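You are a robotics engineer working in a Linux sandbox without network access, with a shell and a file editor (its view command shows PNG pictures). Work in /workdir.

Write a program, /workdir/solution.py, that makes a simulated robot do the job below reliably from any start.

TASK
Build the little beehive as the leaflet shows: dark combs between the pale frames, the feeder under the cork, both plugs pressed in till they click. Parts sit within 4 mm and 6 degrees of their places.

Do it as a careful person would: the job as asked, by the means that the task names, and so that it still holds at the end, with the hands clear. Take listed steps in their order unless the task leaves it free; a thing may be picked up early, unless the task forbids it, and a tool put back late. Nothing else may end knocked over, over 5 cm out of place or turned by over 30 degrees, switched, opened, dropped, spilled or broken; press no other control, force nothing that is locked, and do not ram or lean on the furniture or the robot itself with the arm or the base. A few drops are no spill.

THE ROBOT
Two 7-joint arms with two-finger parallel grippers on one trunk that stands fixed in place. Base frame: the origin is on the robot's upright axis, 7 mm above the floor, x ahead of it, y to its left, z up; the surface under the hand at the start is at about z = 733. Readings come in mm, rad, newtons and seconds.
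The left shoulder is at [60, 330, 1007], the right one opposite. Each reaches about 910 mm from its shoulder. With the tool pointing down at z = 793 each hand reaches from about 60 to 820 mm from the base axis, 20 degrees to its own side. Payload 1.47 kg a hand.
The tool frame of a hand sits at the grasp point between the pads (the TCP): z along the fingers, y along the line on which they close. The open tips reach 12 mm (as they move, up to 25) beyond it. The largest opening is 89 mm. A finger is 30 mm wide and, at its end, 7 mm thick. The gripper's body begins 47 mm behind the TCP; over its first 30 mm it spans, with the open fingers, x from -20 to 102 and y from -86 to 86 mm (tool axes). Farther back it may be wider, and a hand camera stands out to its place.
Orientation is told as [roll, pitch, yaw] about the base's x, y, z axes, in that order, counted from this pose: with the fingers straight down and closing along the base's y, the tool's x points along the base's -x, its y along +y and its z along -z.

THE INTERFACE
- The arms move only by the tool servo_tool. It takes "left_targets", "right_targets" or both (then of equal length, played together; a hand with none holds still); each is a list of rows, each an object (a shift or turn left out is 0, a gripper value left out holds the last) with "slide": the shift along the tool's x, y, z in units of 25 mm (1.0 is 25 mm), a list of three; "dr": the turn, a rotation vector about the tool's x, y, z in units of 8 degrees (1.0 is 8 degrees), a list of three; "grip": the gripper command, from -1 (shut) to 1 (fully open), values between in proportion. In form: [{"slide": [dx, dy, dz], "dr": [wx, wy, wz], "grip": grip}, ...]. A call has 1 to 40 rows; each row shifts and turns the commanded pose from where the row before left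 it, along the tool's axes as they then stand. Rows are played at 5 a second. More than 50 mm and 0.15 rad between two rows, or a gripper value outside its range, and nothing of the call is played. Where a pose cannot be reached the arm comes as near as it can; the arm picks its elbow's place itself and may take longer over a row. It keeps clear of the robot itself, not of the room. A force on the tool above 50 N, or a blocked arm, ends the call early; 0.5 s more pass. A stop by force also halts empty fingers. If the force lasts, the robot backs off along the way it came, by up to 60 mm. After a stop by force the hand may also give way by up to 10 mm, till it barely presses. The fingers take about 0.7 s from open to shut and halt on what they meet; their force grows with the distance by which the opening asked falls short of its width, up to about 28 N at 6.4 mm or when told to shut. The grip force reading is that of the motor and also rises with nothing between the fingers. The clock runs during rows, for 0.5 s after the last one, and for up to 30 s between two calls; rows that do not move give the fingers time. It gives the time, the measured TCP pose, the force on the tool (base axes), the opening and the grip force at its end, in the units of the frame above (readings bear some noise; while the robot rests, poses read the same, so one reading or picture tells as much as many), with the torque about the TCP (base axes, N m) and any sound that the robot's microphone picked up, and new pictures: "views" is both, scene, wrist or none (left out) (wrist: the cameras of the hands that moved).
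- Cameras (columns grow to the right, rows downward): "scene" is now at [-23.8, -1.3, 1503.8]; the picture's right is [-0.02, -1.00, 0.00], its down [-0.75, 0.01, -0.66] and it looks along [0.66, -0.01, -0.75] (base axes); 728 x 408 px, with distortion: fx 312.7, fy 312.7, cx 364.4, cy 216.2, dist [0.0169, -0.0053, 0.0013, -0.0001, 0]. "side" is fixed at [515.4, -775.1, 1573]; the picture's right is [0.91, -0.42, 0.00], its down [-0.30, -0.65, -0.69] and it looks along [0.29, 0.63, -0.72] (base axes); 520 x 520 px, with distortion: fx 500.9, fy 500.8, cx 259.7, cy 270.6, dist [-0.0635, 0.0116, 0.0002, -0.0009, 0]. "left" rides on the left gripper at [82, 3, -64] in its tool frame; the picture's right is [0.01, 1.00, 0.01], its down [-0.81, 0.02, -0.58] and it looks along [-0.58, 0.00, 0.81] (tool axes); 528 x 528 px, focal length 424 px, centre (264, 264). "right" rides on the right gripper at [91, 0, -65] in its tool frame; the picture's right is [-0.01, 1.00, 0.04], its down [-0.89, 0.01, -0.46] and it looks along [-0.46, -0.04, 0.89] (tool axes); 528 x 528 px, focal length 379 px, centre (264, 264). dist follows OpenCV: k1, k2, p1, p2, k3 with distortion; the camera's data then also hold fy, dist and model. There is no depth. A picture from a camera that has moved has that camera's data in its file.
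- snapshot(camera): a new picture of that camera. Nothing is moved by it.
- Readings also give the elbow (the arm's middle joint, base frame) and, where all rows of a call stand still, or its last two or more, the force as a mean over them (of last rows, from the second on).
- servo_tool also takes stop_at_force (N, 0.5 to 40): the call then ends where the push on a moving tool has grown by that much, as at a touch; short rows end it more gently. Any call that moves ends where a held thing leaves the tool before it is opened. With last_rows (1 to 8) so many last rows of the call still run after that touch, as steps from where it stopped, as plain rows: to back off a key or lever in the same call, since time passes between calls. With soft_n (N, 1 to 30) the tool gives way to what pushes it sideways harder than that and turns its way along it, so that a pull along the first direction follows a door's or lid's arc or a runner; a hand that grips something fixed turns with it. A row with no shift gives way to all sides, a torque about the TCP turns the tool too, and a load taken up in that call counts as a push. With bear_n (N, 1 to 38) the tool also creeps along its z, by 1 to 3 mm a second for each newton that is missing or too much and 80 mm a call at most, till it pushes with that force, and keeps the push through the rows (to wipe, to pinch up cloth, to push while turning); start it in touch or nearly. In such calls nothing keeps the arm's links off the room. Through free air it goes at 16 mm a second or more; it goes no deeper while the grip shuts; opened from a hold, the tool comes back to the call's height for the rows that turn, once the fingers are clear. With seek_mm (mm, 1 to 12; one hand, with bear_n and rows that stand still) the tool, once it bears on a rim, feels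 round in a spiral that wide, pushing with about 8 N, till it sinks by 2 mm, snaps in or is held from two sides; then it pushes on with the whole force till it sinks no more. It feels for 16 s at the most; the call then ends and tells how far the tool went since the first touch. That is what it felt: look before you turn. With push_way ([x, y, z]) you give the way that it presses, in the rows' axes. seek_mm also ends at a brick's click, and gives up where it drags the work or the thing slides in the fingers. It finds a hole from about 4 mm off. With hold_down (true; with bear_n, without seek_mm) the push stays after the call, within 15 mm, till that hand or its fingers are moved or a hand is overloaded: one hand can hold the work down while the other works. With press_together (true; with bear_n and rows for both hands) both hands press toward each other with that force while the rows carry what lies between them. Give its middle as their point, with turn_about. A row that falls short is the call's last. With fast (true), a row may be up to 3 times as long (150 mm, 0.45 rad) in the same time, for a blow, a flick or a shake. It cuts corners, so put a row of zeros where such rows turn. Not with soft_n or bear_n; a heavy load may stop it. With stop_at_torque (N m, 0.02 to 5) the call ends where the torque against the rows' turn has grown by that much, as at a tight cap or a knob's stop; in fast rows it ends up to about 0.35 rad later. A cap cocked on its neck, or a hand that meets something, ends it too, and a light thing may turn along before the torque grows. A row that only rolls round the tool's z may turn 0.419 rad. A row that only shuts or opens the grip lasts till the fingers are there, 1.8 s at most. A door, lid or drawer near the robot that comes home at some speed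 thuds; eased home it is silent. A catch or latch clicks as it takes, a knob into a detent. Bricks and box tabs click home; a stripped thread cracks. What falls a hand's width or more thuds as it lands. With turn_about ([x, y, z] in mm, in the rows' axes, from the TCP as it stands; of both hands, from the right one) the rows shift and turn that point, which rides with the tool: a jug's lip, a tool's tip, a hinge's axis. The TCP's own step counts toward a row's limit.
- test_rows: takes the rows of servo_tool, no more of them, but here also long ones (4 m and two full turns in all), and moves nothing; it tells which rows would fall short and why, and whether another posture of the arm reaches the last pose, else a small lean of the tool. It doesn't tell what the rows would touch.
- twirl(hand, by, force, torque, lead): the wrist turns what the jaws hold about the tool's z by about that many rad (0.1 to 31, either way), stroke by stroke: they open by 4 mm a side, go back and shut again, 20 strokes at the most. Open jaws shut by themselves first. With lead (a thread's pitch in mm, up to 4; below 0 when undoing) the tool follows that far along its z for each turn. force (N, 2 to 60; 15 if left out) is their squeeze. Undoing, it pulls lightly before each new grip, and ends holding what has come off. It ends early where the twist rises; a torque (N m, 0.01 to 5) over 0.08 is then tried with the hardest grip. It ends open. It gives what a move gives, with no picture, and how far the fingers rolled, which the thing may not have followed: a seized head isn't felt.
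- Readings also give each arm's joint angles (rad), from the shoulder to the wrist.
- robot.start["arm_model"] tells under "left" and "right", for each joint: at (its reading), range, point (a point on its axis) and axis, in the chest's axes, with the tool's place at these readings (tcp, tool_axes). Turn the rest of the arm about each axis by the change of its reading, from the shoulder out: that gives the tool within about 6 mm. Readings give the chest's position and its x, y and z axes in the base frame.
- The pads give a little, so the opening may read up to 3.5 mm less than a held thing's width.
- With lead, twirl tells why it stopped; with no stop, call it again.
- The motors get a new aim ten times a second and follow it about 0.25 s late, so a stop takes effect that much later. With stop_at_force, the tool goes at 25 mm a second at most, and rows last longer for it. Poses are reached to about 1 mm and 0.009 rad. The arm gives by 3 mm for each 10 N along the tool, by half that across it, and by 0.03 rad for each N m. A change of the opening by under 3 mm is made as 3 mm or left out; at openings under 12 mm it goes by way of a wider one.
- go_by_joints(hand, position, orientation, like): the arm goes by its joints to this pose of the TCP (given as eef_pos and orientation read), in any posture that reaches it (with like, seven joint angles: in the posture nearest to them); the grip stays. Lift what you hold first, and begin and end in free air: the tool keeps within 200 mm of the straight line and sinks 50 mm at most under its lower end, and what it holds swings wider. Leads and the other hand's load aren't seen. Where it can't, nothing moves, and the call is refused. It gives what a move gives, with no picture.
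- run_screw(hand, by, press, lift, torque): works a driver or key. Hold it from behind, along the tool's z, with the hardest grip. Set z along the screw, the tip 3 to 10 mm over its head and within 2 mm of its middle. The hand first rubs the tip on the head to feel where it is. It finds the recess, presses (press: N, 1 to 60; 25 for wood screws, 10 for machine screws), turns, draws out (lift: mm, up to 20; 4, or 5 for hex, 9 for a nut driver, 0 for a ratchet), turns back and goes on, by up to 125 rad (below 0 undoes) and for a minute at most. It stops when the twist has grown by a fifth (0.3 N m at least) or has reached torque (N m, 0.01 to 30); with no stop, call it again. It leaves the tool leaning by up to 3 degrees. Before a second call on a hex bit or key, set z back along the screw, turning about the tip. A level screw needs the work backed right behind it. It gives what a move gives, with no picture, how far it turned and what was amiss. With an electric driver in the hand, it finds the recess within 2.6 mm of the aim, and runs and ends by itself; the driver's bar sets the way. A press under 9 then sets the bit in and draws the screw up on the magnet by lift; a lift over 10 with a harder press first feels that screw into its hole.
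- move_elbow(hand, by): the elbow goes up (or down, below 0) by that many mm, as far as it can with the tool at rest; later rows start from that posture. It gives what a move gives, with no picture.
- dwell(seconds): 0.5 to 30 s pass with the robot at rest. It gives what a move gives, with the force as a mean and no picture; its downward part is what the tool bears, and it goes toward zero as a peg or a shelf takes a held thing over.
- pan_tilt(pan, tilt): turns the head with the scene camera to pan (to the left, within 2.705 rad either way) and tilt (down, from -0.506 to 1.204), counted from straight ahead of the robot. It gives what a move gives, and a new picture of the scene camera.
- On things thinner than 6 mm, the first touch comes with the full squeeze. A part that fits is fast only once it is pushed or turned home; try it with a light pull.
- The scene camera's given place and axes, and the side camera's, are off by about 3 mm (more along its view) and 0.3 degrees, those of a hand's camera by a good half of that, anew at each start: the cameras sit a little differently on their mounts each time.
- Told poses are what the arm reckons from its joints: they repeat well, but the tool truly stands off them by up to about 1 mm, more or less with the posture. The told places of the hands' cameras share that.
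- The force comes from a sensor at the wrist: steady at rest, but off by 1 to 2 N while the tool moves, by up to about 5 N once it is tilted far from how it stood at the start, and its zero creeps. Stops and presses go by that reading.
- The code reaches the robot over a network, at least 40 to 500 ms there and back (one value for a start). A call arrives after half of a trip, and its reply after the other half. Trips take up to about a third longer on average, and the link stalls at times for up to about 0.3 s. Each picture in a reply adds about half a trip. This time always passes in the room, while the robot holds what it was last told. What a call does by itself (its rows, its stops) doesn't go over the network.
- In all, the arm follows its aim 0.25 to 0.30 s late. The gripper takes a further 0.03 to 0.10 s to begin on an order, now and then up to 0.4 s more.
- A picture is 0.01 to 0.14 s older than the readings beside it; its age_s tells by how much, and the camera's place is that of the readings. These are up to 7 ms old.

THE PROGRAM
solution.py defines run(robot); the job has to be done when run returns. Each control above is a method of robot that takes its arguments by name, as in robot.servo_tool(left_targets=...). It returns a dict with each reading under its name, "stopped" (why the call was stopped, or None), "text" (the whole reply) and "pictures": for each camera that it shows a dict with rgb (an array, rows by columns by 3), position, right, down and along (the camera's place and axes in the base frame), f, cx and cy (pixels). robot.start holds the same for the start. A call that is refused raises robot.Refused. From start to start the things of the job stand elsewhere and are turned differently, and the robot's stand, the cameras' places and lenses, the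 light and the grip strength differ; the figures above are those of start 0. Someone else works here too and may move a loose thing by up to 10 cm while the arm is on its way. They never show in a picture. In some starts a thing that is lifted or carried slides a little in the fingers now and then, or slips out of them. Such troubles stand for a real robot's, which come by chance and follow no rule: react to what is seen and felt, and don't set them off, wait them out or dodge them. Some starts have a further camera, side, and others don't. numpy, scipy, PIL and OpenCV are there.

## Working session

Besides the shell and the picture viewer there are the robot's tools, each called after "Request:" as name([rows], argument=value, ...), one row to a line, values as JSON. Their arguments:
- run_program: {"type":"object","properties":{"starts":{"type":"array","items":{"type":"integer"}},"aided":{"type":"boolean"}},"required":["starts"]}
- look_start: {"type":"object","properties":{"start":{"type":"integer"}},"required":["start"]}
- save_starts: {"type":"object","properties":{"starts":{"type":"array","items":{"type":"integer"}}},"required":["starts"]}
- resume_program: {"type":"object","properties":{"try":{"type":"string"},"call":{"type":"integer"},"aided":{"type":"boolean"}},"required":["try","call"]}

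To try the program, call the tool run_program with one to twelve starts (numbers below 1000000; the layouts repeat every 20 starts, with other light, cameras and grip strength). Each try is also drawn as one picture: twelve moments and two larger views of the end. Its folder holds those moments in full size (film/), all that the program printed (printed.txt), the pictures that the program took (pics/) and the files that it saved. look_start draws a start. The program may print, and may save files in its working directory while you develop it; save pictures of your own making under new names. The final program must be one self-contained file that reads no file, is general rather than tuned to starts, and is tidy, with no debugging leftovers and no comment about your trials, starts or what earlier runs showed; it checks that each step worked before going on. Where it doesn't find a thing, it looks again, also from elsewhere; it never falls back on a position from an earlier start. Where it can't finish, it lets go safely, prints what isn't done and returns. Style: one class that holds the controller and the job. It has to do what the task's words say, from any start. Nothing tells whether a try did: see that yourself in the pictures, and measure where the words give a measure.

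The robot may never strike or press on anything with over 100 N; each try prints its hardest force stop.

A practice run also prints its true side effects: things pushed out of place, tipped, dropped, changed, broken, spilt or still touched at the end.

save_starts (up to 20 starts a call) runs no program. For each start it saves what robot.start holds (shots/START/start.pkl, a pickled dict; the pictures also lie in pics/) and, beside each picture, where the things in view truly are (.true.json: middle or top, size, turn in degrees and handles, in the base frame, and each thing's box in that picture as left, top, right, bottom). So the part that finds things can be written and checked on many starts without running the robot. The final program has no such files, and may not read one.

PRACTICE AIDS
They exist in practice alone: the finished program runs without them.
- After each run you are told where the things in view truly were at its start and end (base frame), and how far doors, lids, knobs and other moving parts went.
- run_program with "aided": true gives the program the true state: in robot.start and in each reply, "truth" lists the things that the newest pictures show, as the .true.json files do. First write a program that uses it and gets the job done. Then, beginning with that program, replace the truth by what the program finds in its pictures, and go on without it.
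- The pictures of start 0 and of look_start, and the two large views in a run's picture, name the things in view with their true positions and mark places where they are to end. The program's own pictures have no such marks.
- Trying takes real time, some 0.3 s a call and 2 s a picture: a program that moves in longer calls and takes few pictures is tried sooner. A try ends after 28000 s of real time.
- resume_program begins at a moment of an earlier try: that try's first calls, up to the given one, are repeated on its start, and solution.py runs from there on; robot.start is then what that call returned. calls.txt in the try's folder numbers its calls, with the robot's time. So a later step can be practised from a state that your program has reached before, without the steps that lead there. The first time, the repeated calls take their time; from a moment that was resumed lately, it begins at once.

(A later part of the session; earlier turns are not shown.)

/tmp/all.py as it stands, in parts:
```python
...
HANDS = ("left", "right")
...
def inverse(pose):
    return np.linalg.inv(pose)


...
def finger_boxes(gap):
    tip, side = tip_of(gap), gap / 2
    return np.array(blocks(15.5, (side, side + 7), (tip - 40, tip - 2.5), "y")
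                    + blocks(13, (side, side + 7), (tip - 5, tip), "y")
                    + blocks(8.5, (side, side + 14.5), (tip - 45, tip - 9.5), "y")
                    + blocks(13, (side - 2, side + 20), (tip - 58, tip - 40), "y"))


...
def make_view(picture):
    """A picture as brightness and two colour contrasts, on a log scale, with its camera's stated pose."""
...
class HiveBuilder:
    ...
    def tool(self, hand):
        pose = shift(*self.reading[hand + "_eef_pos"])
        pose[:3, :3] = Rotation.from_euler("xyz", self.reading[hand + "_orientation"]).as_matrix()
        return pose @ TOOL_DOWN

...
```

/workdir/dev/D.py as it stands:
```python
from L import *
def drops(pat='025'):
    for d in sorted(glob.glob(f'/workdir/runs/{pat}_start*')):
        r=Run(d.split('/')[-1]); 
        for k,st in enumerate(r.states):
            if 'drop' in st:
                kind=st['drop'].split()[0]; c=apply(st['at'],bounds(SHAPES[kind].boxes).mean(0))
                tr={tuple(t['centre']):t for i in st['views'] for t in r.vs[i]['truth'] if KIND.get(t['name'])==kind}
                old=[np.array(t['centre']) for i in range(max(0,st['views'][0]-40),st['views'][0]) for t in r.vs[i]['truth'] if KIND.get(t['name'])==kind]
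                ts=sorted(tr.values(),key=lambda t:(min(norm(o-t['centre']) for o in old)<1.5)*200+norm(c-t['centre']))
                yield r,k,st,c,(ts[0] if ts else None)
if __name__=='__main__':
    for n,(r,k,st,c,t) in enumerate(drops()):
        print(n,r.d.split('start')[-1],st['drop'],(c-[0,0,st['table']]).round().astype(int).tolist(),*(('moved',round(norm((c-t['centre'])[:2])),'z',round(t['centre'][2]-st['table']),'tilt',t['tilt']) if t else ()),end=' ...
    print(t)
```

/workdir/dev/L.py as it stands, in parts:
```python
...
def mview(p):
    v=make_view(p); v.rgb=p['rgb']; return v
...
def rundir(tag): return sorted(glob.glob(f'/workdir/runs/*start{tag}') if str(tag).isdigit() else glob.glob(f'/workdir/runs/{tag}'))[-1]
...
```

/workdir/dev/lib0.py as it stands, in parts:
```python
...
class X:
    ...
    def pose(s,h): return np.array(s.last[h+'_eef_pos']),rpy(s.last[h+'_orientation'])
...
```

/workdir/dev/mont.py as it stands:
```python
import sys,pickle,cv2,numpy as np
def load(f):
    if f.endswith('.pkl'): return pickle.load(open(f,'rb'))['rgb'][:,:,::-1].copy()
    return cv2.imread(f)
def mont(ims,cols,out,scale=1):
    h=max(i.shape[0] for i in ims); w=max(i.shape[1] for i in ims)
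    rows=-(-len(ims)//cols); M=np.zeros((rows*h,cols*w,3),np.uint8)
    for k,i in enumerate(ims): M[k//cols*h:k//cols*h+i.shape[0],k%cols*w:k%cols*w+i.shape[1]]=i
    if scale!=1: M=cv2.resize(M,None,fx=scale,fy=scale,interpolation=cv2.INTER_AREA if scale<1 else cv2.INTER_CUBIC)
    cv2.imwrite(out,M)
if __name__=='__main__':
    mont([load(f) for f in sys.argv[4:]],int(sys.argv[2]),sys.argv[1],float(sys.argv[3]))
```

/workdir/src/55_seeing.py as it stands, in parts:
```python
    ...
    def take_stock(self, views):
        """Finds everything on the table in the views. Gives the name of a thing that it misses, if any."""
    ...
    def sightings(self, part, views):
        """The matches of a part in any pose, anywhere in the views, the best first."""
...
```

```bash
cd /workdir && tail -25 runs/027_start80/log.txt | cut -c1-260; tail -5 runs/027_start80/calls.txt | cut -c1-200; echo; tail -25 runs/027_start91/log.txt | cut -c1-260; cat dev/trace.py; cat dev/L.py
```

```text
34   m35 holder v0+15 q 0.32 w 0.20 n 1118 d [0.2 -0.1 0 0 0 -0.1] UNSURE
34   m36 holder v0+15 q 0.58 w 0.51 n 1206 d [0.5 0.1 0 0 0 -0.1]
35    . gr at [688.2 -18.3 966.6] F [-0.6 -0.2 0.4] g 88.7 off [-0.1 -0.9 0.9 0.3]
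37    . gr at [597.2 -19.2 949.2] F [0 0.2 0.2] g 88.7 off [0.3 -0.3 -0.3 0.2]
38   m37 floor v16+1 q 0.57 w 0.50 n 482 d [0.2 -0.2 -0.1 0 0.1 0.1] err 0.6 -0.6 -0.9 tilt 0.1/0
38   m38 floor v16+1 q 0.57 w 0.55 n 482 d [0.2 -0.2 0 0 0 0.1] err 0.6 -0.6 -0.8 tilt 0.0/0
38   m39 floor v16+1 q 0.57 w 0.56 n 482 d [0 0 0 0 0 0] err 0.6 -0.6 -0.8 tilt 0.0/0
38 TAKE floor right cost 0.4 lean 15 width 9.3 t 77.1
39    . sr [0 0 0] at [597.2 -19.2 949.3] F [0.1 0.1 0.3] g 34.1 off [0.3 -0.3 -0.2 0.2]
40    . gr at [662.8 70.6 825.2] F [-0.5 -0.4 0.2] g 34.1 off [0 -0.4 0 0.2]
41    . sr [-1.3 0 4.8] at [662.8 70.7 820.1] F [-0.1 -0.2 0.5] g 34.1 off [0 -0.3 -0.1 0.2]
42   m40 floor v18+0 q 0.16 w 0.16 n 118 d [-0.2 -1.2 0 0 0 0] err 50.4 -24.8 -0.8 tilt 0.0/0 UNSURE
42 SETBACK the floor is no longer where it was
43    . sr [0 0 0] at [662.8 70.7 820.1] F [-0.2 -0.3 0.4] g 88.3 off [0 -0.3 -0.1 0.2]
44    . gr at [690.6 -24.2 962.6] F [-0.5 -0.1 0.3] g 88.3 off [0.5 0.1 -1 0.1]
46    . gr at [596.8 -17.7 947.1] F [-0.2 0.1 0.1] g 88.3 off [0.2 0.1 0 0.2]
48    . gr at [675.6 -102.7 946.8] F [-0.2 0.2 0.2] g 88.3 off [0.1 0.5 -0.3 0.1]
49   m41 floor v19+2 q 0.16 w 0.15 n 728 d [-2.1 2.7 12 -0.2 0.2 1.7] err 48.5 -20.9 11.2 tilt 0.3/0 UNSURE
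49   m42 floor v19+2 q 0.15 w 0.14 n 731 d [0 2 0 0 0 0.4] err 50.5 -21.6 -0.8 tilt 0.0/0 UNSURE
50    . gr at [666.8 -140.2 1021.5] F [-0.2 -0.2 0.1] g 88.3 off [-0.3 -0.6 -0.1 0.1]
52    . gr at [687.8 -3.5 1046.9] F [-0.6 -0.3 0.1] g 88.3 off [-0.1 -0.4 0.2 0.3]
54    . gr at [554 -18 1021.5] F [-0.1 -0.1 0.2] g 88.3 off [-0.5 0.2 -0.1 0.3]
56    . gr at [572.1 39.4 1021.3] F [-0.2 -0.2 0] g 88.3 off [-0.3 -0.3 -0.3 0.3]
58    . gr at [695.5 -13.9 1046.8] F [-0.6 -0.2 0.3] g 88.3 off [0 0 0.1 0.3]
60    . gr at [609 -121.5 1021.9] F [0.1 0.2 0.3] g 88.3 off [-0.2 0.2 0.3 0]
57 111.4 s snapshot
58 114.7 s go_by_joints
59 114.9 s snapshot
60 118.7 s go_by_joints
61 118.9 s snapshot

771    . sl [0 0 0] at [215 520.1 1130.1] F [-0.3 -0.6 -0.3] g 88.3 {'stops so far': '1, the hardest at 52 N'} off [0 0.1 0.1 0.4]
772    . gr at [214.3 -519.7 1129.9] F [0.2 -0.4 1] g 88.8 {'stops so far': '1, the hardest at 52 N'} off [-0.7 0.3 -0.1 0.3]
773    . gl at [792.3 275.6 1007.2] F [0.9 0.5 0.2] g 88.3 {'stops so far': '1, the hardest at 52 N'} off [0.1 1 0.1 0.2]
775    . gl at [714.8 229.3 970.1] F [0.2 0.4 1.7] g 88.3 {'stops so far': '1, the hardest at 52 N'} off [-0.3 0.3 0 0.1]
776   m498 roof v261+1 q 0.68 w 0.59 n 377 d [-0.3 -0.3 0.2 0.2 0.2 0.1] err -0.7 0.7 0.2 tilt 0.3/0
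776   m499 roof v261+1 q 0.67 w 0.66 n 377 d [-0.2 -0.1 0 0 0 0] err -0.7 0.8 0.1 tilt 0.0/0
776   m500 roof v261+1 q 0.67 w 0.66 n 377 d [-0.1 0.2 0 0 0 0] err -0.7 0.8 0.1 tilt 0.0/0
777    . sl [0 0 0] at [715 228.8 969.7] F [0.5 0.9 0.9] g 88.3 {'stops so far': '1, the hardest at 52 N'} off [-0.1 -0.2 -0.4 0.1]
778    . gl at [861 216.6 865.8] F [-0.3 0.1 0.4] g 88.3 {'stops so far': '1, the hardest at 52 N'} off [0.2 -0.1 0.3 0.2]
779    . sl [-28.7 0 41] stop6 at [861.4 217.5 814.8] F [-0.1 0.3 1] g 88.3 {'stops so far': '1, the hardest at 52 N'} off [0.6 0.8 -0.7 0.2]
780    . sl [0 -16 0] at [857.2 226.7 832.3] F [1.8 -3 15.8] g 26.8 {'stops so far': '1, the hardest at 52 N'} off [4.6 -3.7 16.8 1.3]
781    . sl [0 0 0] at [856.6 229.3 836.5] F [-0.2 0.4 0.6] g 42.4 {'stops so far': '1, the hardest at 52 N'} off [4 -1.1 21 1.6]
782    . sl [28.7 0 -41] at [853.4 230 865.3] F [-0.2 0.6 0.6] g 42.4 {'stops so far': '1, the hardest at 52 N'} off [0.8 -0.4 -0.2 0.3]
783    . sl [0 0 0] at [853.7 231.3 865.2] F [0 0.1 0.8] g 88.8 {'stops so far': '1, the hardest at 52 N'} off [1.1 0.9 -0.3 0.3]
784    . gl at [767.1 192.6 1029.8] F [0 0 0.9] g 88.8 {'stops so far': '1, the hardest at 52 N'} off [-0.3 -0.1 0.4 0.1]
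786    . gl at [693.2 244.1 990.2] F [0.5 0.9 0.8] g 88.8 {'stops so far': '1, the hardest at 52 N'} off [-0.1 0.4 0.3 0.3]
787   m501 roof v263+1 q 0.22 w 0.15 n 393 d [-2 0.8 -0.5 -1.3 0 1.3] err -4.6 6.6 -0.4 tilt 1.3/0 UNSURE
787   m502 roof v263+1 q 0.23 w 0.17 n 389 d [-1.1 0.6 0 0 0 -1.2] err -3.7 6.4 0.1 tilt 0.0/0 UNSURE
787   m503 roof v263+1 q 0.23 w 0.17 n 388 d [-2.6 -0.5 0 0 0 -1.3] err -7.2 6.9 0.1 tilt 0.0/0 UNSURE
788    . gl at [680.8 243.8 1003.1] F [0.8 1 0.9] g 88.8 {'stops so far': '1, the hardest at 52 N'} off [0.1 0.2 0.1 0.1]
790    . gl at [753.4 243.7 1045.4] F [0.4 0.4 0.3] g 88.8 {'stops so far': '1, the hardest at 52 N'} off [0.4 0.1 0.1 0]
792    . gl at [762.8 189.5 1045.5] F [0 0.2 0.9] g 88.8 {'stops so far': '1, the hardest at 52 N'} off [0.5 -0.1 0.2 0.2]
794    . gl at [700.1 153.8 1002.5] F [0.4 0.8 1.5] g 88.8 {'stops so far': '1, the hardest at 52 N'} off [0.5 0.3 -0.5 0.2]
796    . gl at [772.2 295 1045.5] F [1 0.3 0.4] g 88.8 {'stops so far': '1, the hardest at 52 N'} off [0.2 0 0.2 0.2]
798    . gl at [709.3 331.7 1003] F [1.2 0.8 0.5] g 88.8 {'stops so far': '1, the hardest at 52 N'} off [-0.1 0.6 0 0.3]


# ================= DEV TRACE
import pickle, time, traceback
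np.set_printoptions(precision=1, suppress=True, linewidth=220)
KIND={'hive floor':'floor','yellow hive body':'body','pale wax frame':'pale','dark comb frame':'dark','green feeder':'feeder','crown board':'crown','blue entrance slide':'slide','zinc hive roof':'roof','cork bung':'cork','red cell plug':'plug'}
def six(M): return np.r_[M[:3,3], rotvec(M)/DEG]
class Spy:
    def __init__(s, robot, owner): s.r=robot; s.o=owner; s.start=robot.start; s.Refused=robot.Refused
    def __getattr__(s, name):
        f=getattr(s.r,name); o=s.o
        def g(**kw):
            o.calls+=1
            try: r=f(**kw)
            except s.Refused as e: o.calls-=1; o.log('REFUSED',name,e); raise
            if name=='snapshot': o.truth=r.get('truth'); return r
            h=kw.get('hand') or ('left' if 'left_targets' in kw else 'right')
            extra={k:v for k,v in r.items() if k not in s.start and 'mean' not in k and 'joints allow' not in k and 'stopped in' not in k}
            rows=kw.get(h+'_targets',[]); d=np.sum([x.get('slide',[0,0,0]) for x in rows],0)*25 if rows else ''
            dq=np.abs(np.array(r[h+'_joint angles'])-kw['like']).max() if 'like' in kw else 0
            o.line=('   .',name[0]+h[0],d,*[f'{k[:4]}{v:g}' for k,v in kw.items() if isinstance(v,(int,float))],'at',np.array(r[h+'_eef_pos']),'F',np.array(r[h+'_ft_force']),'g',r[h+'_finger_gap'],f'DQ {dq:.2f}' if dq>.15 else '',(r['stopped'] or '').split(';')[0].split(': ')[-1].replace('the force on the tool changed by as much as was asked','TOUCH'),extra or '')
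            return r
        return g
class Traced(HiveBuilder):
    def __init__(s, robot):
        s.calls=0; s.f=open('log.txt','w'); s.vs=[]; s.ms=[]; s.truth=None; s.states=[]
        super().__init__(Spy(robot,s))
    def log(s,*a): print(s.calls,*['['+' '.join(f'{y+0:g}' for y in x.round(1))+']' if isinstance(x,np.ndarray) else x for x in a if not (isinstance(x,str) and not x)],file=s.f,flush=True)
    def note(s,reply,hand,aim):
        s.reading=reply; s.log(*s.line,*(('off',np.r_[s.tool(hand)[:3,3]-aim[:3,3],apart(aim,s.tool(hand))[1]/DEG]) if aim is not None else ())); return super().note(reply,hand,aim)
    def picture(s,hand):
        v=super().picture(hand); v.id=len(s.vs); v.truth=s.truth
        s.vs.append(dict(hand=hand,stated=v.stated,pose=v.pose,f=v.f,centre=v.centre,fingers=v.fingers,truth=s.truth,call=s.calls)); return v
    def match(s,part,views,guess,spread,pivot=None):
        r=super().match(part,views,guess,spread,pivot)
        mid=bounds(part.form.boxes).mean(0); c=apply(r.pose,mid); ts=[t for t in views[-1].truth or [] if KIND.get(t['name'])==part.kind]; e=''
        if ts: t=min(ts,key=lambda t:norm(c-t['centre'])); e=f"err {' '.join(f'{y:.1f}' for y in c-t['centre'])} tilt {tilt_of(r.pose)/DEG:.1f}/{t['tilt']}"
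        P=shift(*apply(guess,mid)) if pivot is None else pivot
        s.log(f'  m{len(s.ms)}',part.name,'held' if pivot is not None else '',f'v{views[0].id}+{len(views)-1} q {r.quality:.2f} w {r.weakest:.2f} n {r.pieces:.0f} d',six(inverse(P)@r.pose@inverse(guess)@P),e,'' if is_sure(r) else 'UNSURE')
        s.ms.append(dict(name=part.name,views=[v.id for v in views],guess=guess,spread=spread,pivot=pivot,pose=r.pose,q=r.quality,w=r.weakest,n=r.pieces,poses={p.name:p.pose for p in s.others()}))
        return r
    def state(s): return {**{k:getattr(s,k) for k in ('table','scale','mounts','mount_errors','table_edge','busy')},'built':list(s.built),'poses':{p.name:p.pose for p in s.others()},'call':s.calls,'reading':{k:v for k,v in s.reading.items() if k!='pictures'},'arms':s.arms}
    def add(s,part): s.states.append(s.state()); return super().add(part)
    def is_seated(s,part,*a):
        r=super().is_seated(part,*a); s.log('SEAT',part.name,r,six(inverse(s.seat(part))@part.pose)); return r
    def watch(s,*a):
        b=s.held.pose; r=super().watch(*a); P=shift(z=16); d=six(inverse(P)@s.held.pose@inverse(b)@P)
        if norm(d)>2.5 or b is s.held.pose: s.log('BLIND' if b is s.held.pose else 'SLID',s.held.part.name,d)
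        return r
    def take(s,part,pick):
        s.log('TAKE',part.name,pick.hand,f'cost {pick.cost:.1f} lean {180-tilt_of(part.pose@pick.grip.tool)/DEG:.0f} width {pick.grip.width:.1f}','t',s.reading['time']); return super().take(part,pick)
    def touch_down(s,*a,**k):
        r=super().touch_down(*a,**k); s.log(f' DOWN {s.held.part.name} left {r:.1f}'); return r
    def report(s,e):
        s.log('SETBACK',e); return super().report(e)
    def low_path(s,goal):
        t=time.time(); p=super().low_path(goal); h=s.held.hand
        s.pred=p and follow(s.arms[h],s.joints(h),p)[-1]
        s.log(' PATH',*((len(p),f'top {max(x[2,3] for x in p)-max(p[0][2,3],p[-1][2,3]):.0f}',f'dq {abs(s.pred-goal).max():.2f}') if p else ('NOPATH',)),f'{time.time()-t:.1f}s'); return p
    def carry(s,goal):
        super().carry(goal)
        if s.pred is not None: s.log(' PRED',(s.joints(s.held.hand)-s.pred)*10)
    def dump(s): pickle.dump(dict(vs=s.vs,ms=s.ms,states=s.states+[s.state()]),open('trace.pkl','wb'))
def run(robot):
    b=Traced(robot); t0=time.time()
    try: b.build()
    except Exception: print(traceback.format_exc()[-600:]); b.log(traceback.format_exc())
    b.dump(); print(f"t {b.reading['time']:.0f} real {time.time()-t0:.0f} calls {b.calls} pics {len(b.vs)}")
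import os; os.environ['OMP_NUM_THREADS']=os.environ['OPENBLAS_NUM_THREADS']='1'
import sys,glob,pickle,time,functools
sys.path.insert(0,'/workdir/dev')
_src=''.join(open(f).read() for f in sorted(glob.glob('/workdir/src/[1-8]*.py'))); open('/tmp/all.py','w').write(_src); exec(compile(_src,'/tmp/all.py','exec'))
from mont import mont
np.set_printoptions(precision=2,suppress=True,linewidth=200)
cv2.setNumThreads(1)
KIND={'hive floor':'floor','yellow hive body':'body','pale wax frame':'pale','dark comb frame':'dark','green feeder':'feeder','crown board':'crown','blue entrance slide':'slide','zinc hive roof':'roof','cork bung':'cork','red cell plug':'plug'}
def scaled(s): return np.diag([s,s,s,1.])
def mview(p):
    v=make_view(p); v.rgb=p['rgb']; return v
def survey(s):
    st,out=pickle.load(open(glob.glob(f'/workdir/runs/00[89]_start{s}/survey.pkl')[0],'rb'))
    vs=[]
    for c,r in out[:-1]:
        v=mview(r['pictures'][c]); v.hand=c; vs.append(v)
    tr={}
    for c,r in out:
        for t in r['truth']:
            if t['name'] in KIND: tr[(t['name'],tuple(np.round(np.array(t['centre'])/1)))]=t
    return st,vs,list(tr.values())
def draw(v,items,k=2,im=None):
    if im is None:
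        im=cv2.resize(v.rgb[:,:,::-1],None,fx=k,fy=k,interpolation=cv2.INTER_CUBIC); im=(255*(im/255.)**.75).astype(np.uint8)
    for form,M,solids in items:
        C=inverse(v.pose)@M; e=visible_edges(v,form,C,solids)
        for p in project(v,apply(C,e[:,:3])): cv2.circle(im,tuple(np.round(((p+.5)*k-.5)*16).astype(int)),14,(255,255,0),-1,cv2.LINE_AA,4)
    return im
P12=pickle.load(open('/workdir/dev/meas.pkl','rb'))
def v12(name,run='006'):
    p=pickle.load(open(f'/workdir/runs/{run}_start12/{name}.pkl','rb')); v=mview(p); st=p['state']
    h='L' if norm(p['position']-st['left_eef_pos'])<norm(p['position']-st['right_eef_pos']) else 'R'
    v.pose=v.stated@twist([P12[h+c] for c in 'xyz']+[P12[h+c]*DEG for c in 'abc']); v.hand=dict(L='left',R='right')[h]; v.state=st; v.truth=p['truth']
    v.tool=shift(*st[v.hand+'_eef_pos']); v.tool[:3,:3]=Rotation.from_euler('xyz',st[v.hand+'_orientation']).as_matrix(); v.tool=v.tool@TOOL_DOWN
    return v
def p12(c): return flat(P12[c+'x'],P12[c+'y'],P12['z'],P12.get(c+'a',0)*DEG)
def tune(name,obs,rng=4,absax=(0,1)):
    """obs: (view, form, M, solids). scans each distinct coordinate."""
    E=[];S=[];O=[];J=[]; R=int(rng*3)+3
    for v,f,M,sol in obs:
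        C=inverse(v.pose)@M; e=visible_edges(v,f,C,sol)
        if len(e)<3: continue
        *w,sl=trace(v,e,C); s,o=edge_peaks(v,*w,R); E.append(e);S.append(s*np.minimum(1,norm(w[1])/6)[:,None]);O.append(o);J.append(sl.reshape(-1,3,4)[:,:,3]@C[:3,:3])
    E,S,O,J=map(np.vstack,(E,S,O,J)); straight=(abs(E[:,3:])>1e-6).sum(1)==1
    groups=[]
    if len(f.profile):
        r=norm(E[:,:2])
        for val in np.unique(r.round(2)): groups.append(('r',val,(abs(r-val)<.01)*(J[:,:2]*E[:,:2]).sum(1)/r))
    for a in range(3):
        if len(f.profile) and a<2: continue
        c=(abs(E[:,a]) if a in absax else E[:,a]).round(2); ok=(straight|(a==2))&(abs(E[:,3+a])<1e-6)
        for val in np.unique(c[ok]):
            m=ok&(c==val)
            if m.sum()>25: groups.append(('xyz'[a],val,m*J[:,a]*(np.sign(E[:,a]) if a in absax else 1)))
    d=np.zeros(len(groups)); q=d.copy(); G=np.array([g[2] for g in groups]); ds=np.arange(-rng,rng+.01,.1)
    for it in range(3):
        for k in range(len(G)):
            m=G[k]!=0; base=(d@G-d[k]*G[k])[m]; Sm,Om=S[m],O[m]
            sc=[(Sm/(1+(Om-(base+x*G[k][m])[:,None])**2)**2).max(1).mean()-.002*abs(x) for x in ds]; d[k]=ds[np.argmax(sc)]; q[k]=max(sc)
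    print(name,'; '.join(f'{g[0]} {g[1]}->{g[1]+x:.1f} ({qq:.2f})' for g,x,qq in zip(groups,d,q)))
def refit(views,form,M,sig,solids=(),**kw):
    sig=np.array(sig,float); sig[3:]*=DEG; c=shift(*bounds(form.boxes).mean(0))
    pose=lambda x: M@c@twist(x*sig)@inverse(c)
    r=fit([(v,form,list(solids)) for v in views],lambda x:[inverse(v.pose)@pose(x) for v in views],6,**kw)
    return pose(r.values),r
def offline(s):
    st,vs,tr=survey(s); B=HiveBuilder(SimpleNamespace(start=st))
    for h in HANDS: B.mounts[h]=inverse(B.tool(h))@make_view(st['pictures'][h]).pose
    for v in vs: v.fingers=(v.pose@inverse(B.mounts[v.hand]),finger_boxes(89)+[[-1.5],[1.5]]); v.tool=v.fingers[0]
    return B,vs,tr
def terr(B,p,tr):
    c=apply(p.pose,bounds(p.form.boxes).mean(0)); ts=[t for t in tr if KIND.get(t['name'])==p.kind]
    if not ts: return c.round(0)
    t=min(ts,key=lambda t:norm(c-t['centre'])); n=p.form.symmetry
    return np.r_[c-t['centre'],wrap((yaw_of(p.pose)-t['yaw']*DEG)*n)/DEG/max(n,1)].round(1)
def calibrated(s):
    B,vs,tr=offline(s); B.table,B.scale,B.mount_errors,poses=pickle.load(open(f'/tmp/cal{s}.pkl','rb'))
    for k,p in poses.items(): B.add_part(k,p)
    for v in vs: v.pose=v.stated@B.mount_errors[v.hand]
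    return B,vs,tr
def cropat(v,P,items,k=3,size=(300,300)):
    return cv2.getRectSubPix(draw(v,items,k),size,tuple(k*project(v,apply(inverse(v.pose),P))))
def stock(s):
    st,B=pickle.load(open(f'/workdir/dev/stock/{s}.pkl','rb')); b=HiveBuilder(SimpleNamespace(start=st)); b.__dict__.update(B)
    for p in list(b.parts.values()):
        if p.kind!='leaflet': b.add_part(p.name,p.pose)
    return b
def plan_image(B,extra=(),k=.3):
    im=np.full((int(1000*k),int(1500*k),3),255,np.uint8); px=lambda P:np.int32(np.c_[750-P[:,1],1150-P[:,0]]*k)
    cv2.polylines(im,[px(B.table_edge)],True,(0,160,0))
    for M,bx,c in [(p.pose,p.form.boxes,(90,90,90)) for p in B.others()]+list(extra):
        for b in bx: cv2.polylines(im,[cv2.convexHull(px(apply(M,list(itertools.product(*b.T)))).copy())],True,c)
    return im
def rundir(tag): return sorted(glob.glob(f'/workdir/runs/*start{tag}') if str(tag).isdigit() else glob.glob(f'/workdir/runs/{tag}'))[-1]
class Run:
    def __init__(s,tag):
        s.d=rundir(tag); s.__dict__.update(pickle.load(open(s.d+'/trace.pkl','rb')))
        s.files=sorted(glob.glob(s.d+'/pics/*.png'),key=lambda f:int(f.split('/')[-1].split('_')[0])); s.files=[f for f in s.files if '/000_' not in f][-len(s.vs):]
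    def view(s,i):
        d=s.vs[i]; P=d['stated']; v=mview(dict(rgb=cv2.imread(s.files[i])[:,:,::-1],position=P[:3,3],right=P[:3,0],down=P[:3,1],along=P[:3,2],f=d['f'],cx=264,cy=264)); v.__dict__.update(d); v.id=i; v.tool=v.fingers[0]
        v.pose=v.stated@s.states[-1]['mount_errors'][v.hand] if i<16 else d['pose']; return v
    def builder(s,k=-1,poses=None):
        st=s.states[k]; b=HiveBuilder.__new__(HiveBuilder); b.__dict__.update(st); b.parts={}; b.held=None; b.setbacks=0; b.balked=[]; b.random=np.random.default_rng(0)
        for n,p in (poses or st['poses']).items(): b.add_part(n,p)
        return b
    def redo(s,k,spread=None,guess=None):
        m=s.ms[k]; b=s.builder(poses=m['poses']); p=b.parts.get(m['name']) or b.add_part(m['name'])
        return b.match(p,[s.view(i) for i in m['views']],m['guess'] if guess is None else guess,spread or m['spread'],m['pivot'])
    def show(s,k,zoom=1,pose=None):
        m=s.ms[k]; b=s.builder(poses=m['poses']); p=b.parts.get(m['name']) or b.add_part(m['name']); ims=[]
        for i in m['views'][:4]:
            v=s.view(i); im=draw(v,[(p.form,m['pose'] if pose is None else pose,[(o.pose,o.form.boxes) for o in b.others(p)]+[v.fingers])],zoom); cv2.putText(im,f"m{k} v{i} {m['name']} {m['q']:.2f}",(4,16),0,.55,(255,255,255),2); ims.append(im)
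        return ims
def six(M): return np.r_[M[:3,3], rotvec(M)/DEG]
```

```bash
cd /workdir && cat src/25_solids.py src/30_parts.py; cat dev/c3.py; ls runs/027_start80/pics | tail -8; cat runs/027_start80/pics/$(ls runs/027_start80/pics | grep json | tail -1) | head -c 900
```

```text
# ---------------------------------------------------------------- solids made of boxes

def unhidden(eye, points, solids):
    """Which points the eye sees past the solids, each a pose and its boxes."""
    def crossed(start, rays, boxes):
        ends = (boxes[:, :, :, None] - start[:, None]) / (rays.T + 1e-9)
        enter, leave = ends.min(axis=1).max(axis=1), ends.max(axis=1).min(axis=1)
        return ((enter < leave) & (enter < 1) & (leave > 0)).any(axis=0)

    seen = np.ones(len(points), bool)
    for pose, boxes in solids:
        back = np.linalg.inv(pose)
        start, rays = apply(back, eye), (points - eye) @ back[:3, :3].T
        near = seen & crossed(start, rays, bounds(boxes)[None])
        if near.any():
            seen[near] = ~crossed(start, rays[near], boxes + [[0.3], [-0.3]])
    return seen


def bounds(boxes):
    return np.array([boxes[:, 0].min(axis=0), boxes[:, 1].max(axis=0)])


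def corners_of(boxes):
    return np.array(list(itertools.product(*bounds(boxes).T)))


def lowest(poses, boxes):
    """The height of a solid's lowest corner."""
    return np.min(poses[..., 2, None, None, :3] * boxes, axis=-2).sum(axis=-1).min(axis=-1) + poses[..., 2, 3]


def separation(poses, boxes, other_pose, other_boxes):
    """For each of a solid's poses, at least how far it stays from another solid (below zero: overlap)."""
    relative = inverse(other_pose) @ np.reshape(poses, (-1, 4, 4))
    own = relative[:, :3, :3].transpose(0, 2, 1)
    crossed = np.cross(own[:, :, None], np.eye(3)).reshape(-1, 9, 3) + 1e-9
    axes = np.hstack([own, np.broadcast_to(np.eye(3), own.shape), crossed / norm(crossed)[..., None]])
    axes = axes.transpose(0, 2, 1)
    middles = (boxes.mean(axis=1) @ own + relative[:, None, :3, 3]) @ axes
    radii = (boxes[:, 1] - boxes[:, 0]) / 2 @ np.abs(own @ axes)
    other_middles = other_boxes.mean(axis=1) @ axes
    other_radii = (other_boxes[:, 1] - other_boxes[:, 0]) / 2 @ np.abs(axes)
    gaps = np.abs(middles[:, :, None] - other_middles[:, None]) - radii[:, :, None] - other_radii[:, None]
    return gaps.max(axis=3).min(axis=(1, 2))


def distance(points, pose, boxes):
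    """How far points lie outside a solid."""
    local = apply(inverse(pose), points)[..., None, :]
    return norm(local - np.clip(local, boxes[:, 0], boxes[:, 1])).min(axis=-1)


# ---------------------------------------------------------------- shapes
# Each shape has its origin in the middle of its underside. The hive's front is at -y.
# The sizes are nominal: the kit's own scale is measured.

def blocks(x, y, z, mirror=""):
    """Boxes (low and high corner) from three ranges; one number stands for a range about zero."""
    box = np.array([(-span, span) if np.isscalar(span) else span for span in (x, y, z)], float).T
    signs = itertools.product((1, -1)[:1 + ("x" in mirror)], (1, -1)[:1 + ("y" in mirror)], (1,))
    return [np.sort(box * sign, axis=0) for sign in signs]


def line(start, end, step=8.0):
    """Pieces of an edge: rows of a middle and a vector along the piece."""
    start, span = np.array(start, float), np.subtract(end, start)
    count = max(2, round(norm(span) / step))
    return [np.r_[start + span * (k + 0.5) / count, span / count] for k in range(count)]


def circle(x, z, radius, count=24):
    angles = np.arange(count) * 2 * np.pi / count
    piece = np.pi * radius / count
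    return [np.array([x + radius * c, radius * s, z, -piece * s, piece * c, 0])
            for c, s in zip(np.cos(angles), np.sin(angles))]


def outline(boxes, step=8.0):
    """The pieces of the edges that a solid made of these boxes has."""
    solid, pieces = np.array(boxes), {}
    for box, axis, sides in itertools.product(solid, range(3), itertools.product((0, 1), repeat=2)):
        across = [(axis + 1) % 3, (axis + 2) % 3]
        ends = box.copy()
        ends[:, across] = box[sides, across]
        around = np.zeros((4, 1, 3))
        around[:, 0, across] = list(itertools.product((-0.2, 0.2), repeat=2))
        for piece in line(*ends, step) if norm(ends[1] - ends[0]) > 4 else ():
            probes = piece[:3] + around
            if ((probes > solid[:, 0]) & (probes < solid[:, 1])).all(axis=2).any(axis=1).sum() % 2:
                pieces[(axis,) + tuple(np.round(piece[:3] / np.where(piece[3:], 2.5, 0.5)))] = piece
    return list(pieces.values())


def shape(boxes, marks=(), step=8.0, symmetry=1):
    """A solid of boxes, with further edges marked on it."""
    return SimpleNamespace(boxes=np.array(boxes), edges=np.array(outline(boxes, step) + list(marks)),
                           profile=(), symmetry=symmetry)


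def turned(*profile):
    """A round solid, from the radius and height of its profile's corners."""
    boxes = [box for (wide, bottom), (narrow, top) in zip(profile, profile[1:]) if top > bottom + 3
             for angle in np.radians([15, 35, 55, 75])
             for box in blocks(*min(wide, narrow) * np.array([np.cos(angle), np.sin(angle)]), (bottom, top))]
    return SimpleNamespace(boxes=np.array(boxes), edges=np.zeros((0, 6)),
                           profile=np.array([(0, 0), *profile, (0, profile[-1][1])]), symmetry=0)


def resized(form, scale):
    return SimpleNamespace(boxes=form.boxes * scale, edges=form.edges * scale,
                           profile=np.multiply(form.profile, scale), symmetry=form.symmetry)


def edges_from(form, eye):
    """The pieces of a shape's edges and outlines that face an eye, which is given in the shape's axes."""
    edges = [form.edges]
    for before, here, after in zip(form.profile, form.profile[1:], form.profile[2:]):
        ring = np.array(circle(0, here[1], here[0], 32))
        sight = np.c_[ring[:, :2] @ eye[:2] / here[0], np.full(len(ring), eye[2])] - here
        normals = np.array([here - before, after - here])[:, ::-1] * [1, -1]
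        edges.append(ring[(sight @ normals.T > 0).any(axis=1)])
        if here[0] == after[0] < norm(eye[:2]):
            for side in (-1, 1):
                around = turn(z=np.arctan2(eye[1], eye[0]) + side * np.arccos(here[0] / norm(eye[:2])))
                edges.append(line(*apply(around, np.insert([here, after], 1, 0, axis=1)), 1.5))
    edges = np.vstack(edges)
    return edges[unhidden(eye, edges[:, :3], [(np.eye(4), form.boxes)])]


FLOOR_TOP, CLEAT_X, CLEAT_TOP, SEAT_Y = 21.4, 100.0, 29.6, 15.0
RIM_TOP, LEDGE_TOP, REBATE_TOP, WALL_X, WALL_Y = 118.2, 112.2, 102.0, 111.8, 73.2
SLOT_PITCH, RACK_PITCH, FRAME_TOP, LUG = 34.6, 45.43, 99.0, 9.0
RAIL_TOP, GROOVE_Y, GUIDE_TOP, SLIDE_TOP = 105.4, -83.05, 29.5, 56.8
CROWN_TOP, BATTEN_X, BATTEN_TOP, CORK_X = 5.1, 44.5, 18.9, 86.4
PLUG_STEM, CORK_STEM, PLUG_DEPTH, CORK_DEPTH = 12.3, 7.1, 10.8, 4.9
ROOF_TOP, HANDLE_TOP, ROOF_SKIRT = 44.5, 67.0, 15.0
WALL_GAP = 55.0
RACK_SEATS = [shift((k - 2.5) * RACK_PITCH, 0, RAIL_TOP + LUG - FRAME_TOP) for k in range(6)]


def make_shapes():
    teeth = [box for k in range(4) for box in
             blocks((k * SLOT_PITCH - 5.5, k * SLOT_PITCH + 5.5), (67.1, 74), (100, 112), "xy")]
    body = (blocks(117.8, (73.1, 79.4), (100, RIM_TOP), "y") + blocks(117.8, (67.1, 79.4), (9, REBATE_TOP), "y")
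            + blocks((111.7, 117.8), 79.4, (100, RIM_TOP), "x") + blocks((105.8, 117.8), 79.4, (0, LEDGE_TOP), "x")
            + blocks(110, (67.1, 79.4), (0, 12)) + blocks((20, 110), (-79.4, -67.1), (0, 12), "x")
            + blocks((30.7, 36.7), (-86.9, -79), (0, GUIDE_TOP), "x")
            + blocks((24.5, 36.7), (-89.6, -86.7), (0, 26.7), "x") + teeth)
    bar = blocks(9.5, 72.2, (FRAME_TOP - LUG, FRAME_TOP))
    frame = bar + blocks(8, (53.9, 59.1), (0, 95), "y") + blocks(8, 59.1, (0, 6)) + blocks(5, 55, (3, 95))
    feeder = (blocks(9.5, (47.5, 72.1), (FRAME_TOP - LUG, FRAME_TOP), "y") + blocks(12.9, 59, (0, 87.6))
              + blocks((6.5, 9.5), 59, (85, FRAME_TOP), "x") + blocks(9.5, (47.5, 59), (85, FRAME_TOP), "y"))

    def seams(at):
        return [piece for y in (-at, at) for piece in line((-9.5, y, FRAME_TOP), (9.5, y, FRAME_TOP), 4)]

    rack = (blocks(140.5, 79, (0, 5)) + blocks(138.4, (64.8, 77), (89, 103.5), "y")
            + blocks((122.8, 138.4), (64.8, 77), (0, 100), "xy"))
    return dict(
        floor=shape(blocks(117.0, 93.7, (0, 19.5)) + blocks((95.3, 104.7), (-50, 80), (FLOOR_TOP, 27.3), "x")),
        body=shape(body),
        slide=shape(blocks(29.75, 3, (0, SLIDE_TOP)), step=4, symmetry=2),
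        pale=shape(frame, step=5, symmetry=2),
        dark=shape(frame, seams(60.8), step=5, symmetry=2),
        feeder=shape(feeder, seams(59), step=5, symmetry=2),
        crown=shape(blocks(110.8, 72.4, (0, CROWN_TOP)) + blocks((38.7, 50.2), 49.1, (1, BATTEN_TOP), "x"),
                    circle(0, CROWN_TOP, 6.7) + circle(CORK_X, CROWN_TOP, 12.1)),
        plug=turned((5.2, 0), (6.4, 1.5), (6.4, PLUG_STEM), (10.8, PLUG_STEM), (10.8, 22.9), (9.5, 24.5)),
        cork=turned((10.8, 0), (11.9, 1.5), (11.9, CORK_STEM), (16.9, CORK_STEM), (16.9, 16.5), (15.4, 18.5)),
        roof=shape(blocks(128, 89.3, (40, ROOF_TOP)) + blocks(127, 88.2, (0, 42))
                   + blocks(43.6, 8.5, (42, 65.6)), symmetry=2),
        rack=shape(rack, symmetry=2),
        full_rack=shape(rack + [box + seat[:3, 3] for seat in RACK_SEATS for box in bar], symmetry=2),
        leaflet=shape(blocks((0, 340), 212, (-60, 2)), step=100),
        wall=shape(blocks((WALL_GAP, 400), 1500, (-700, 1200)), step=1000),
        holder=shape(blocks((-124.3, 43.6), 21.4, (0, 13.2)), circle(-99, 13.2, 12.5), step=5))


SHAPES = make_shapes()


def tip_of(gap):
    """How far the finger tips reach beyond the TCP."""
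    return np.interp(gap, [0, 20, 40, 60, 89], [24.1, 24.9, 23.7, 20.7, 12.1])


def finger_boxes(gap):
    tip, side = tip_of(gap), gap / 2
    return np.array(blocks(15.5, (side, side + 7), (tip - 40, tip - 2.5), "y")
                    + blocks(13, (side, side + 7), (tip - 5, tip), "y")
                    + blocks(8.5, (side, side + 14.5), (tip - 45, tip - 9.5), "y")
                    + blocks(13, (side - 2, side + 20), (tip - 58, tip - 40), "y"))


def finger_marks():
    """The outline of the wide open fingers as the hand's camera sees it, in the tool's axes."""
    ends = (((-10.5, 44.4, 10.6), (11.5, 44.4, 10.6)), ((-14.5, 44.4, -19), (-14.5, 44.4, 7.5)),
            ((15.75, 51.35, 2), (15.75, 51.35, 9)), ((15.75, 47, 9.7), (15.75, 50.4, 9.7)),
            ((9.05, 57.4, -24), (9.05, 57.4, -2.5)))
    marks = [piece for pair in ends for side in (-1, 1) for piece in line(*np.multiply(pair, [1, side, 1]), 3)]
    return shape(blocks(1, 1, (-101, -100)), marks)


def gripper_boxes(gap, camera):
    return np.array([*finger_boxes(gap), *blocks(15, 55 + 0.37 * gap, (-75, -36)), *blocks(21, 55, (-80, -45)),
                     *blocks(38, 55, (-190, -75)), *blocks((-60, 0), 18, (-115, -67)),
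                     *blocks((0, camera[0]), 8, (-140, camera[2] - 10)), camera + [[-18, -24, -36], [30, 24, 10]]])


# Tests on the two colour contrasts: red against green, and yellow against blue.
TINTS = dict(slide=lambda red, yellow: (red < -0.12) & (yellow < 0.05),
             feeder=lambda red, yellow: (red < -0.15) & (yellow > -0.25),
             plug=lambda red, yellow: red - 0.5 * yellow > 0.6)

from D import *
all_=list(drops())
for n in map(int,sys.argv[1:]):
    r,k,st,c,t=all_[n]; B=r.builder(k); vs=[r.view(i) for i in st['views']]; p=B.add_part(st['drop'],st['at']); p.lost=True; t0=time.time()
    f=f'/tmp/sight{n}.pkl'
    if not os.path.exists(f): pickle.dump([x for x in B.sightings(p,vs) if B.has_room(p,x.pose)],open(f,'wb'))
    rs=pickle.load(open(f,'rb')); t1=time.time()
    mid=lambda x:apply(x.pose,bounds(p.form.boxes).mean(0))
    hit=[i for i,x in enumerate(rs) if norm(mid(x)-t['centre'])<20]
    s=f"{n} {st['drop']} t{t['tilt']} z{t['centre'][2]-B.table:.0f} {t1-t0:.0f}s n{len(rs)}"
    if hit:
        x=rs[hit[0]]; p.pose=x.pose; p.lost=False
        if p.kind=='slide': B.find_teeth(p,vs)
        pick,spot=B.plan(p)
        s+=f" #{hit[0]} q{x.quality:.2f} w{x.weakest:.2f} e{norm(mid(x)-t['centre']):.0f} t{tilt_of(p.pose)/DEG:.0f} plan {time.time()-t1:.0f}s "+(f"{pick.hand[0]} w{pick.grip.width:.0f} c{pick.cost:.1f} "+('direct' if spot is None else f'{spot[:2,3].round()} t{tilt_of(spot)/DEG:.0f}') if pick else f'NONE {len(B.picks(p,p.pose,B.grips(p)))} at {mid(x)[:2].round()}')
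    elif rs: s+=f" MISS q{rs[0].quality:.2f} w{rs[0].weakest:.2f}"
    print(s,flush=True)
069_right.json
069_right.png
071_right.json
071_right.png
074_right.json
074_right.png
076_right.json
076_right.png
{"position": [563.4, -195.3, 1092.2], "right": [-0.8674, 0.4973, -0.021], "down": [0.392, 0.7086, 0.5867], "along": [0.3066, 0.5007, -0.8095], "f": 441.9, "cx": 264.0, "cy": 264.0, "age_s": 0.117}
```

```bash
cd /workdir && grep SETBACK runs/027*/log.txt | cut -c1-150; ls shots | tr '\n' ' '; free -g; ls runs/027_start80/pics | head -12
```

```text
runs/027_start65/log.txt:265 SETBACK the pale 2 slipped out of the fingers
runs/027_start65/log.txt:294 SETBACK no hand can get at the pale 2
runs/027_start65/log.txt:306 SETBACK no hand can get at the pale 2
runs/027_start65/log.txt:318 SETBACK no hand can get at the pale 2
runs/027_start65/log.txt:330 SETBACK no hand can get at the pale 2
runs/027_start65/log.txt:342 SETBACK no hand can get at the pale 2
runs/027_start65/log.txt:354 SETBACK no hand can get at the pale 2
runs/027_start65/log.txt:366 SETBACK no hand can get at the pale 2
runs/027_start65/log.txt:378 SETBACK no hand can get at the pale 2
runs/027_start65/log.txt:390 SETBACK no hand can get at the pale 2
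runs/027_start72/log.txt:168 SETBACK the dark 1 slipped out of the fingers
runs/027_start72/log.txt:368 SETBACK the crown slipped out of the fingers
runs/027_start72/log.txt:503 SETBACK the arm found no free way
runs/027_start72/log.txt:524 SETBACK the cork is no longer where it was
runs/027_start76/log.txt:48 SETBACK the floor slipped out of the fingers
runs/027_start76/log.txt:640 SETBACK no hand can get at the roof
runs/027_start76/log.txt:652 SETBACK no hand can get at the roof
runs/027_start76/log.txt:664 SETBACK no hand can get at the roof
runs/027_start76/log.txt:676 SETBACK no hand can get at the roof
runs/027_start76/log.txt:688 SETBACK no hand can get at the roof
runs/027_start79/log.txt:280 SETBACK the feeder slipped out of the fingers
runs/027_start80/log.txt:42 SETBACK the floor is no longer where it was
runs/027_start91/log.txt:176 SETBACK the dark 1 slipped out of the fingers
runs/027_start91/log.txt:207 SETBACK the fingers missed the dark 1
runs/027_start91/log.txt:226 SETBACK the fingers missed the dark 1
runs/027_start91/log.txt:506 SETBACK the feeder slipped out of the fingers
runs/027_start91/log.txt:539 SETBACK the hand met something on its way
0 1 10 11 12 13 14 15 16 17 18 19 2 20 21 22 23 24 25 26 27 28 29 3 30 31 32 33 34 35 36 37 38 39 4 5 6 7 8 9                total        used        free      shared  buff/cache   available
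Mem:               3           0           3           0           0           3
Swap:              0           0           0
000_left.json
000_left.png
000_right.json
000_right.png
000_scene.json
000_scene.png
000_side.json
000_side.png
004_left.json
004_left.png
006_left.json
006_left.png
```

Request:
save_starts(starts=[80,91])

```text
shots/80: start.pkl, pics/000_scene.true.json, pics/000_right.true.json, pics/000_left.true.json, pics/000_side.true.json
shots/91: start.pkl, pics/000_scene.true.json, pics/000_right.true.json, pics/000_left.true.json, pics/000_side.true.json
```

```bash
cd /workdir/dev && cat > raw.py <<'E'
from L import *
import json,resource
def rawviews(tag,start):
    d=rundir(tag); st=pickle.load(open(f'/workdir/shots/{start}/start.pkl','rb')); B=HiveBuilder(SimpleNamespace(start=st))
    for h in HANDS: B.mounts[h]=inverse(B.tool(h))@make_view(st['pictures'][h]).pose
    fs=sorted([f for f in glob.glob(d+'/pics/*.png') if '/000_' not in f],key=lambda f:int(f.split('/')[-1].split('_')[0]))
    def view(i,gap=89):
        f=fs[i]; p=json.load(open(f[:-4]+'.json')); p['rgb']=cv2.imread(f)[:,:,::-1]; v=mview(p); v.hand='left' if 'left' in f else 'right'
        v.tool=v.stated@inverse(B.mounts[v.hand]); v.fingers=(v.tool,finger_boxes(gap)+[[-1.5],[1.5]]); v.pose=v.stated@B.mount_errors[v.hand]; return v
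    return B,view,len(fs)
def mem(): return resource.getrusage(resource.RUSAGE_SELF).ru_maxrss//1024
E
cat > x1.py <<'E'
from raw import *
resource.setrlimit(resource.RLIMIT_AS,(3*2**30,3*2**30))
B,view,n=rawviews('027_start80',80); t=time.time()
print(B.take_stock([view(i) for i in range(16)]),time.time()-t,mem(),flush=True)
vs=[view(i) for i in range(n-6,n)]; t=time.time()
import faulthandler; faulthandler.dump_traceback_later(200,exit=True)
rs=B.sightings(B.parts['floor'],vs); print(time.time()-t,mem(),[(round(r.quality,2),r.pose[:3,3].round()) for r in rs])
E
timeout 560 python x1.py 2>&1 | tail -20
```

```text
None 17.25524067878723 271
35.47112417221069 2759 [(np.float64(0.63), array([621.,   1., 733.])), (np.float64(0.63), array([621.,   1., 733.])), (np.float64(0.56), array([621.,   1., 733.])), (np.float64(0.56), array([621.,   1., 733.])), (np.float64(0.62), array([621.,   1., 752.]))]
```

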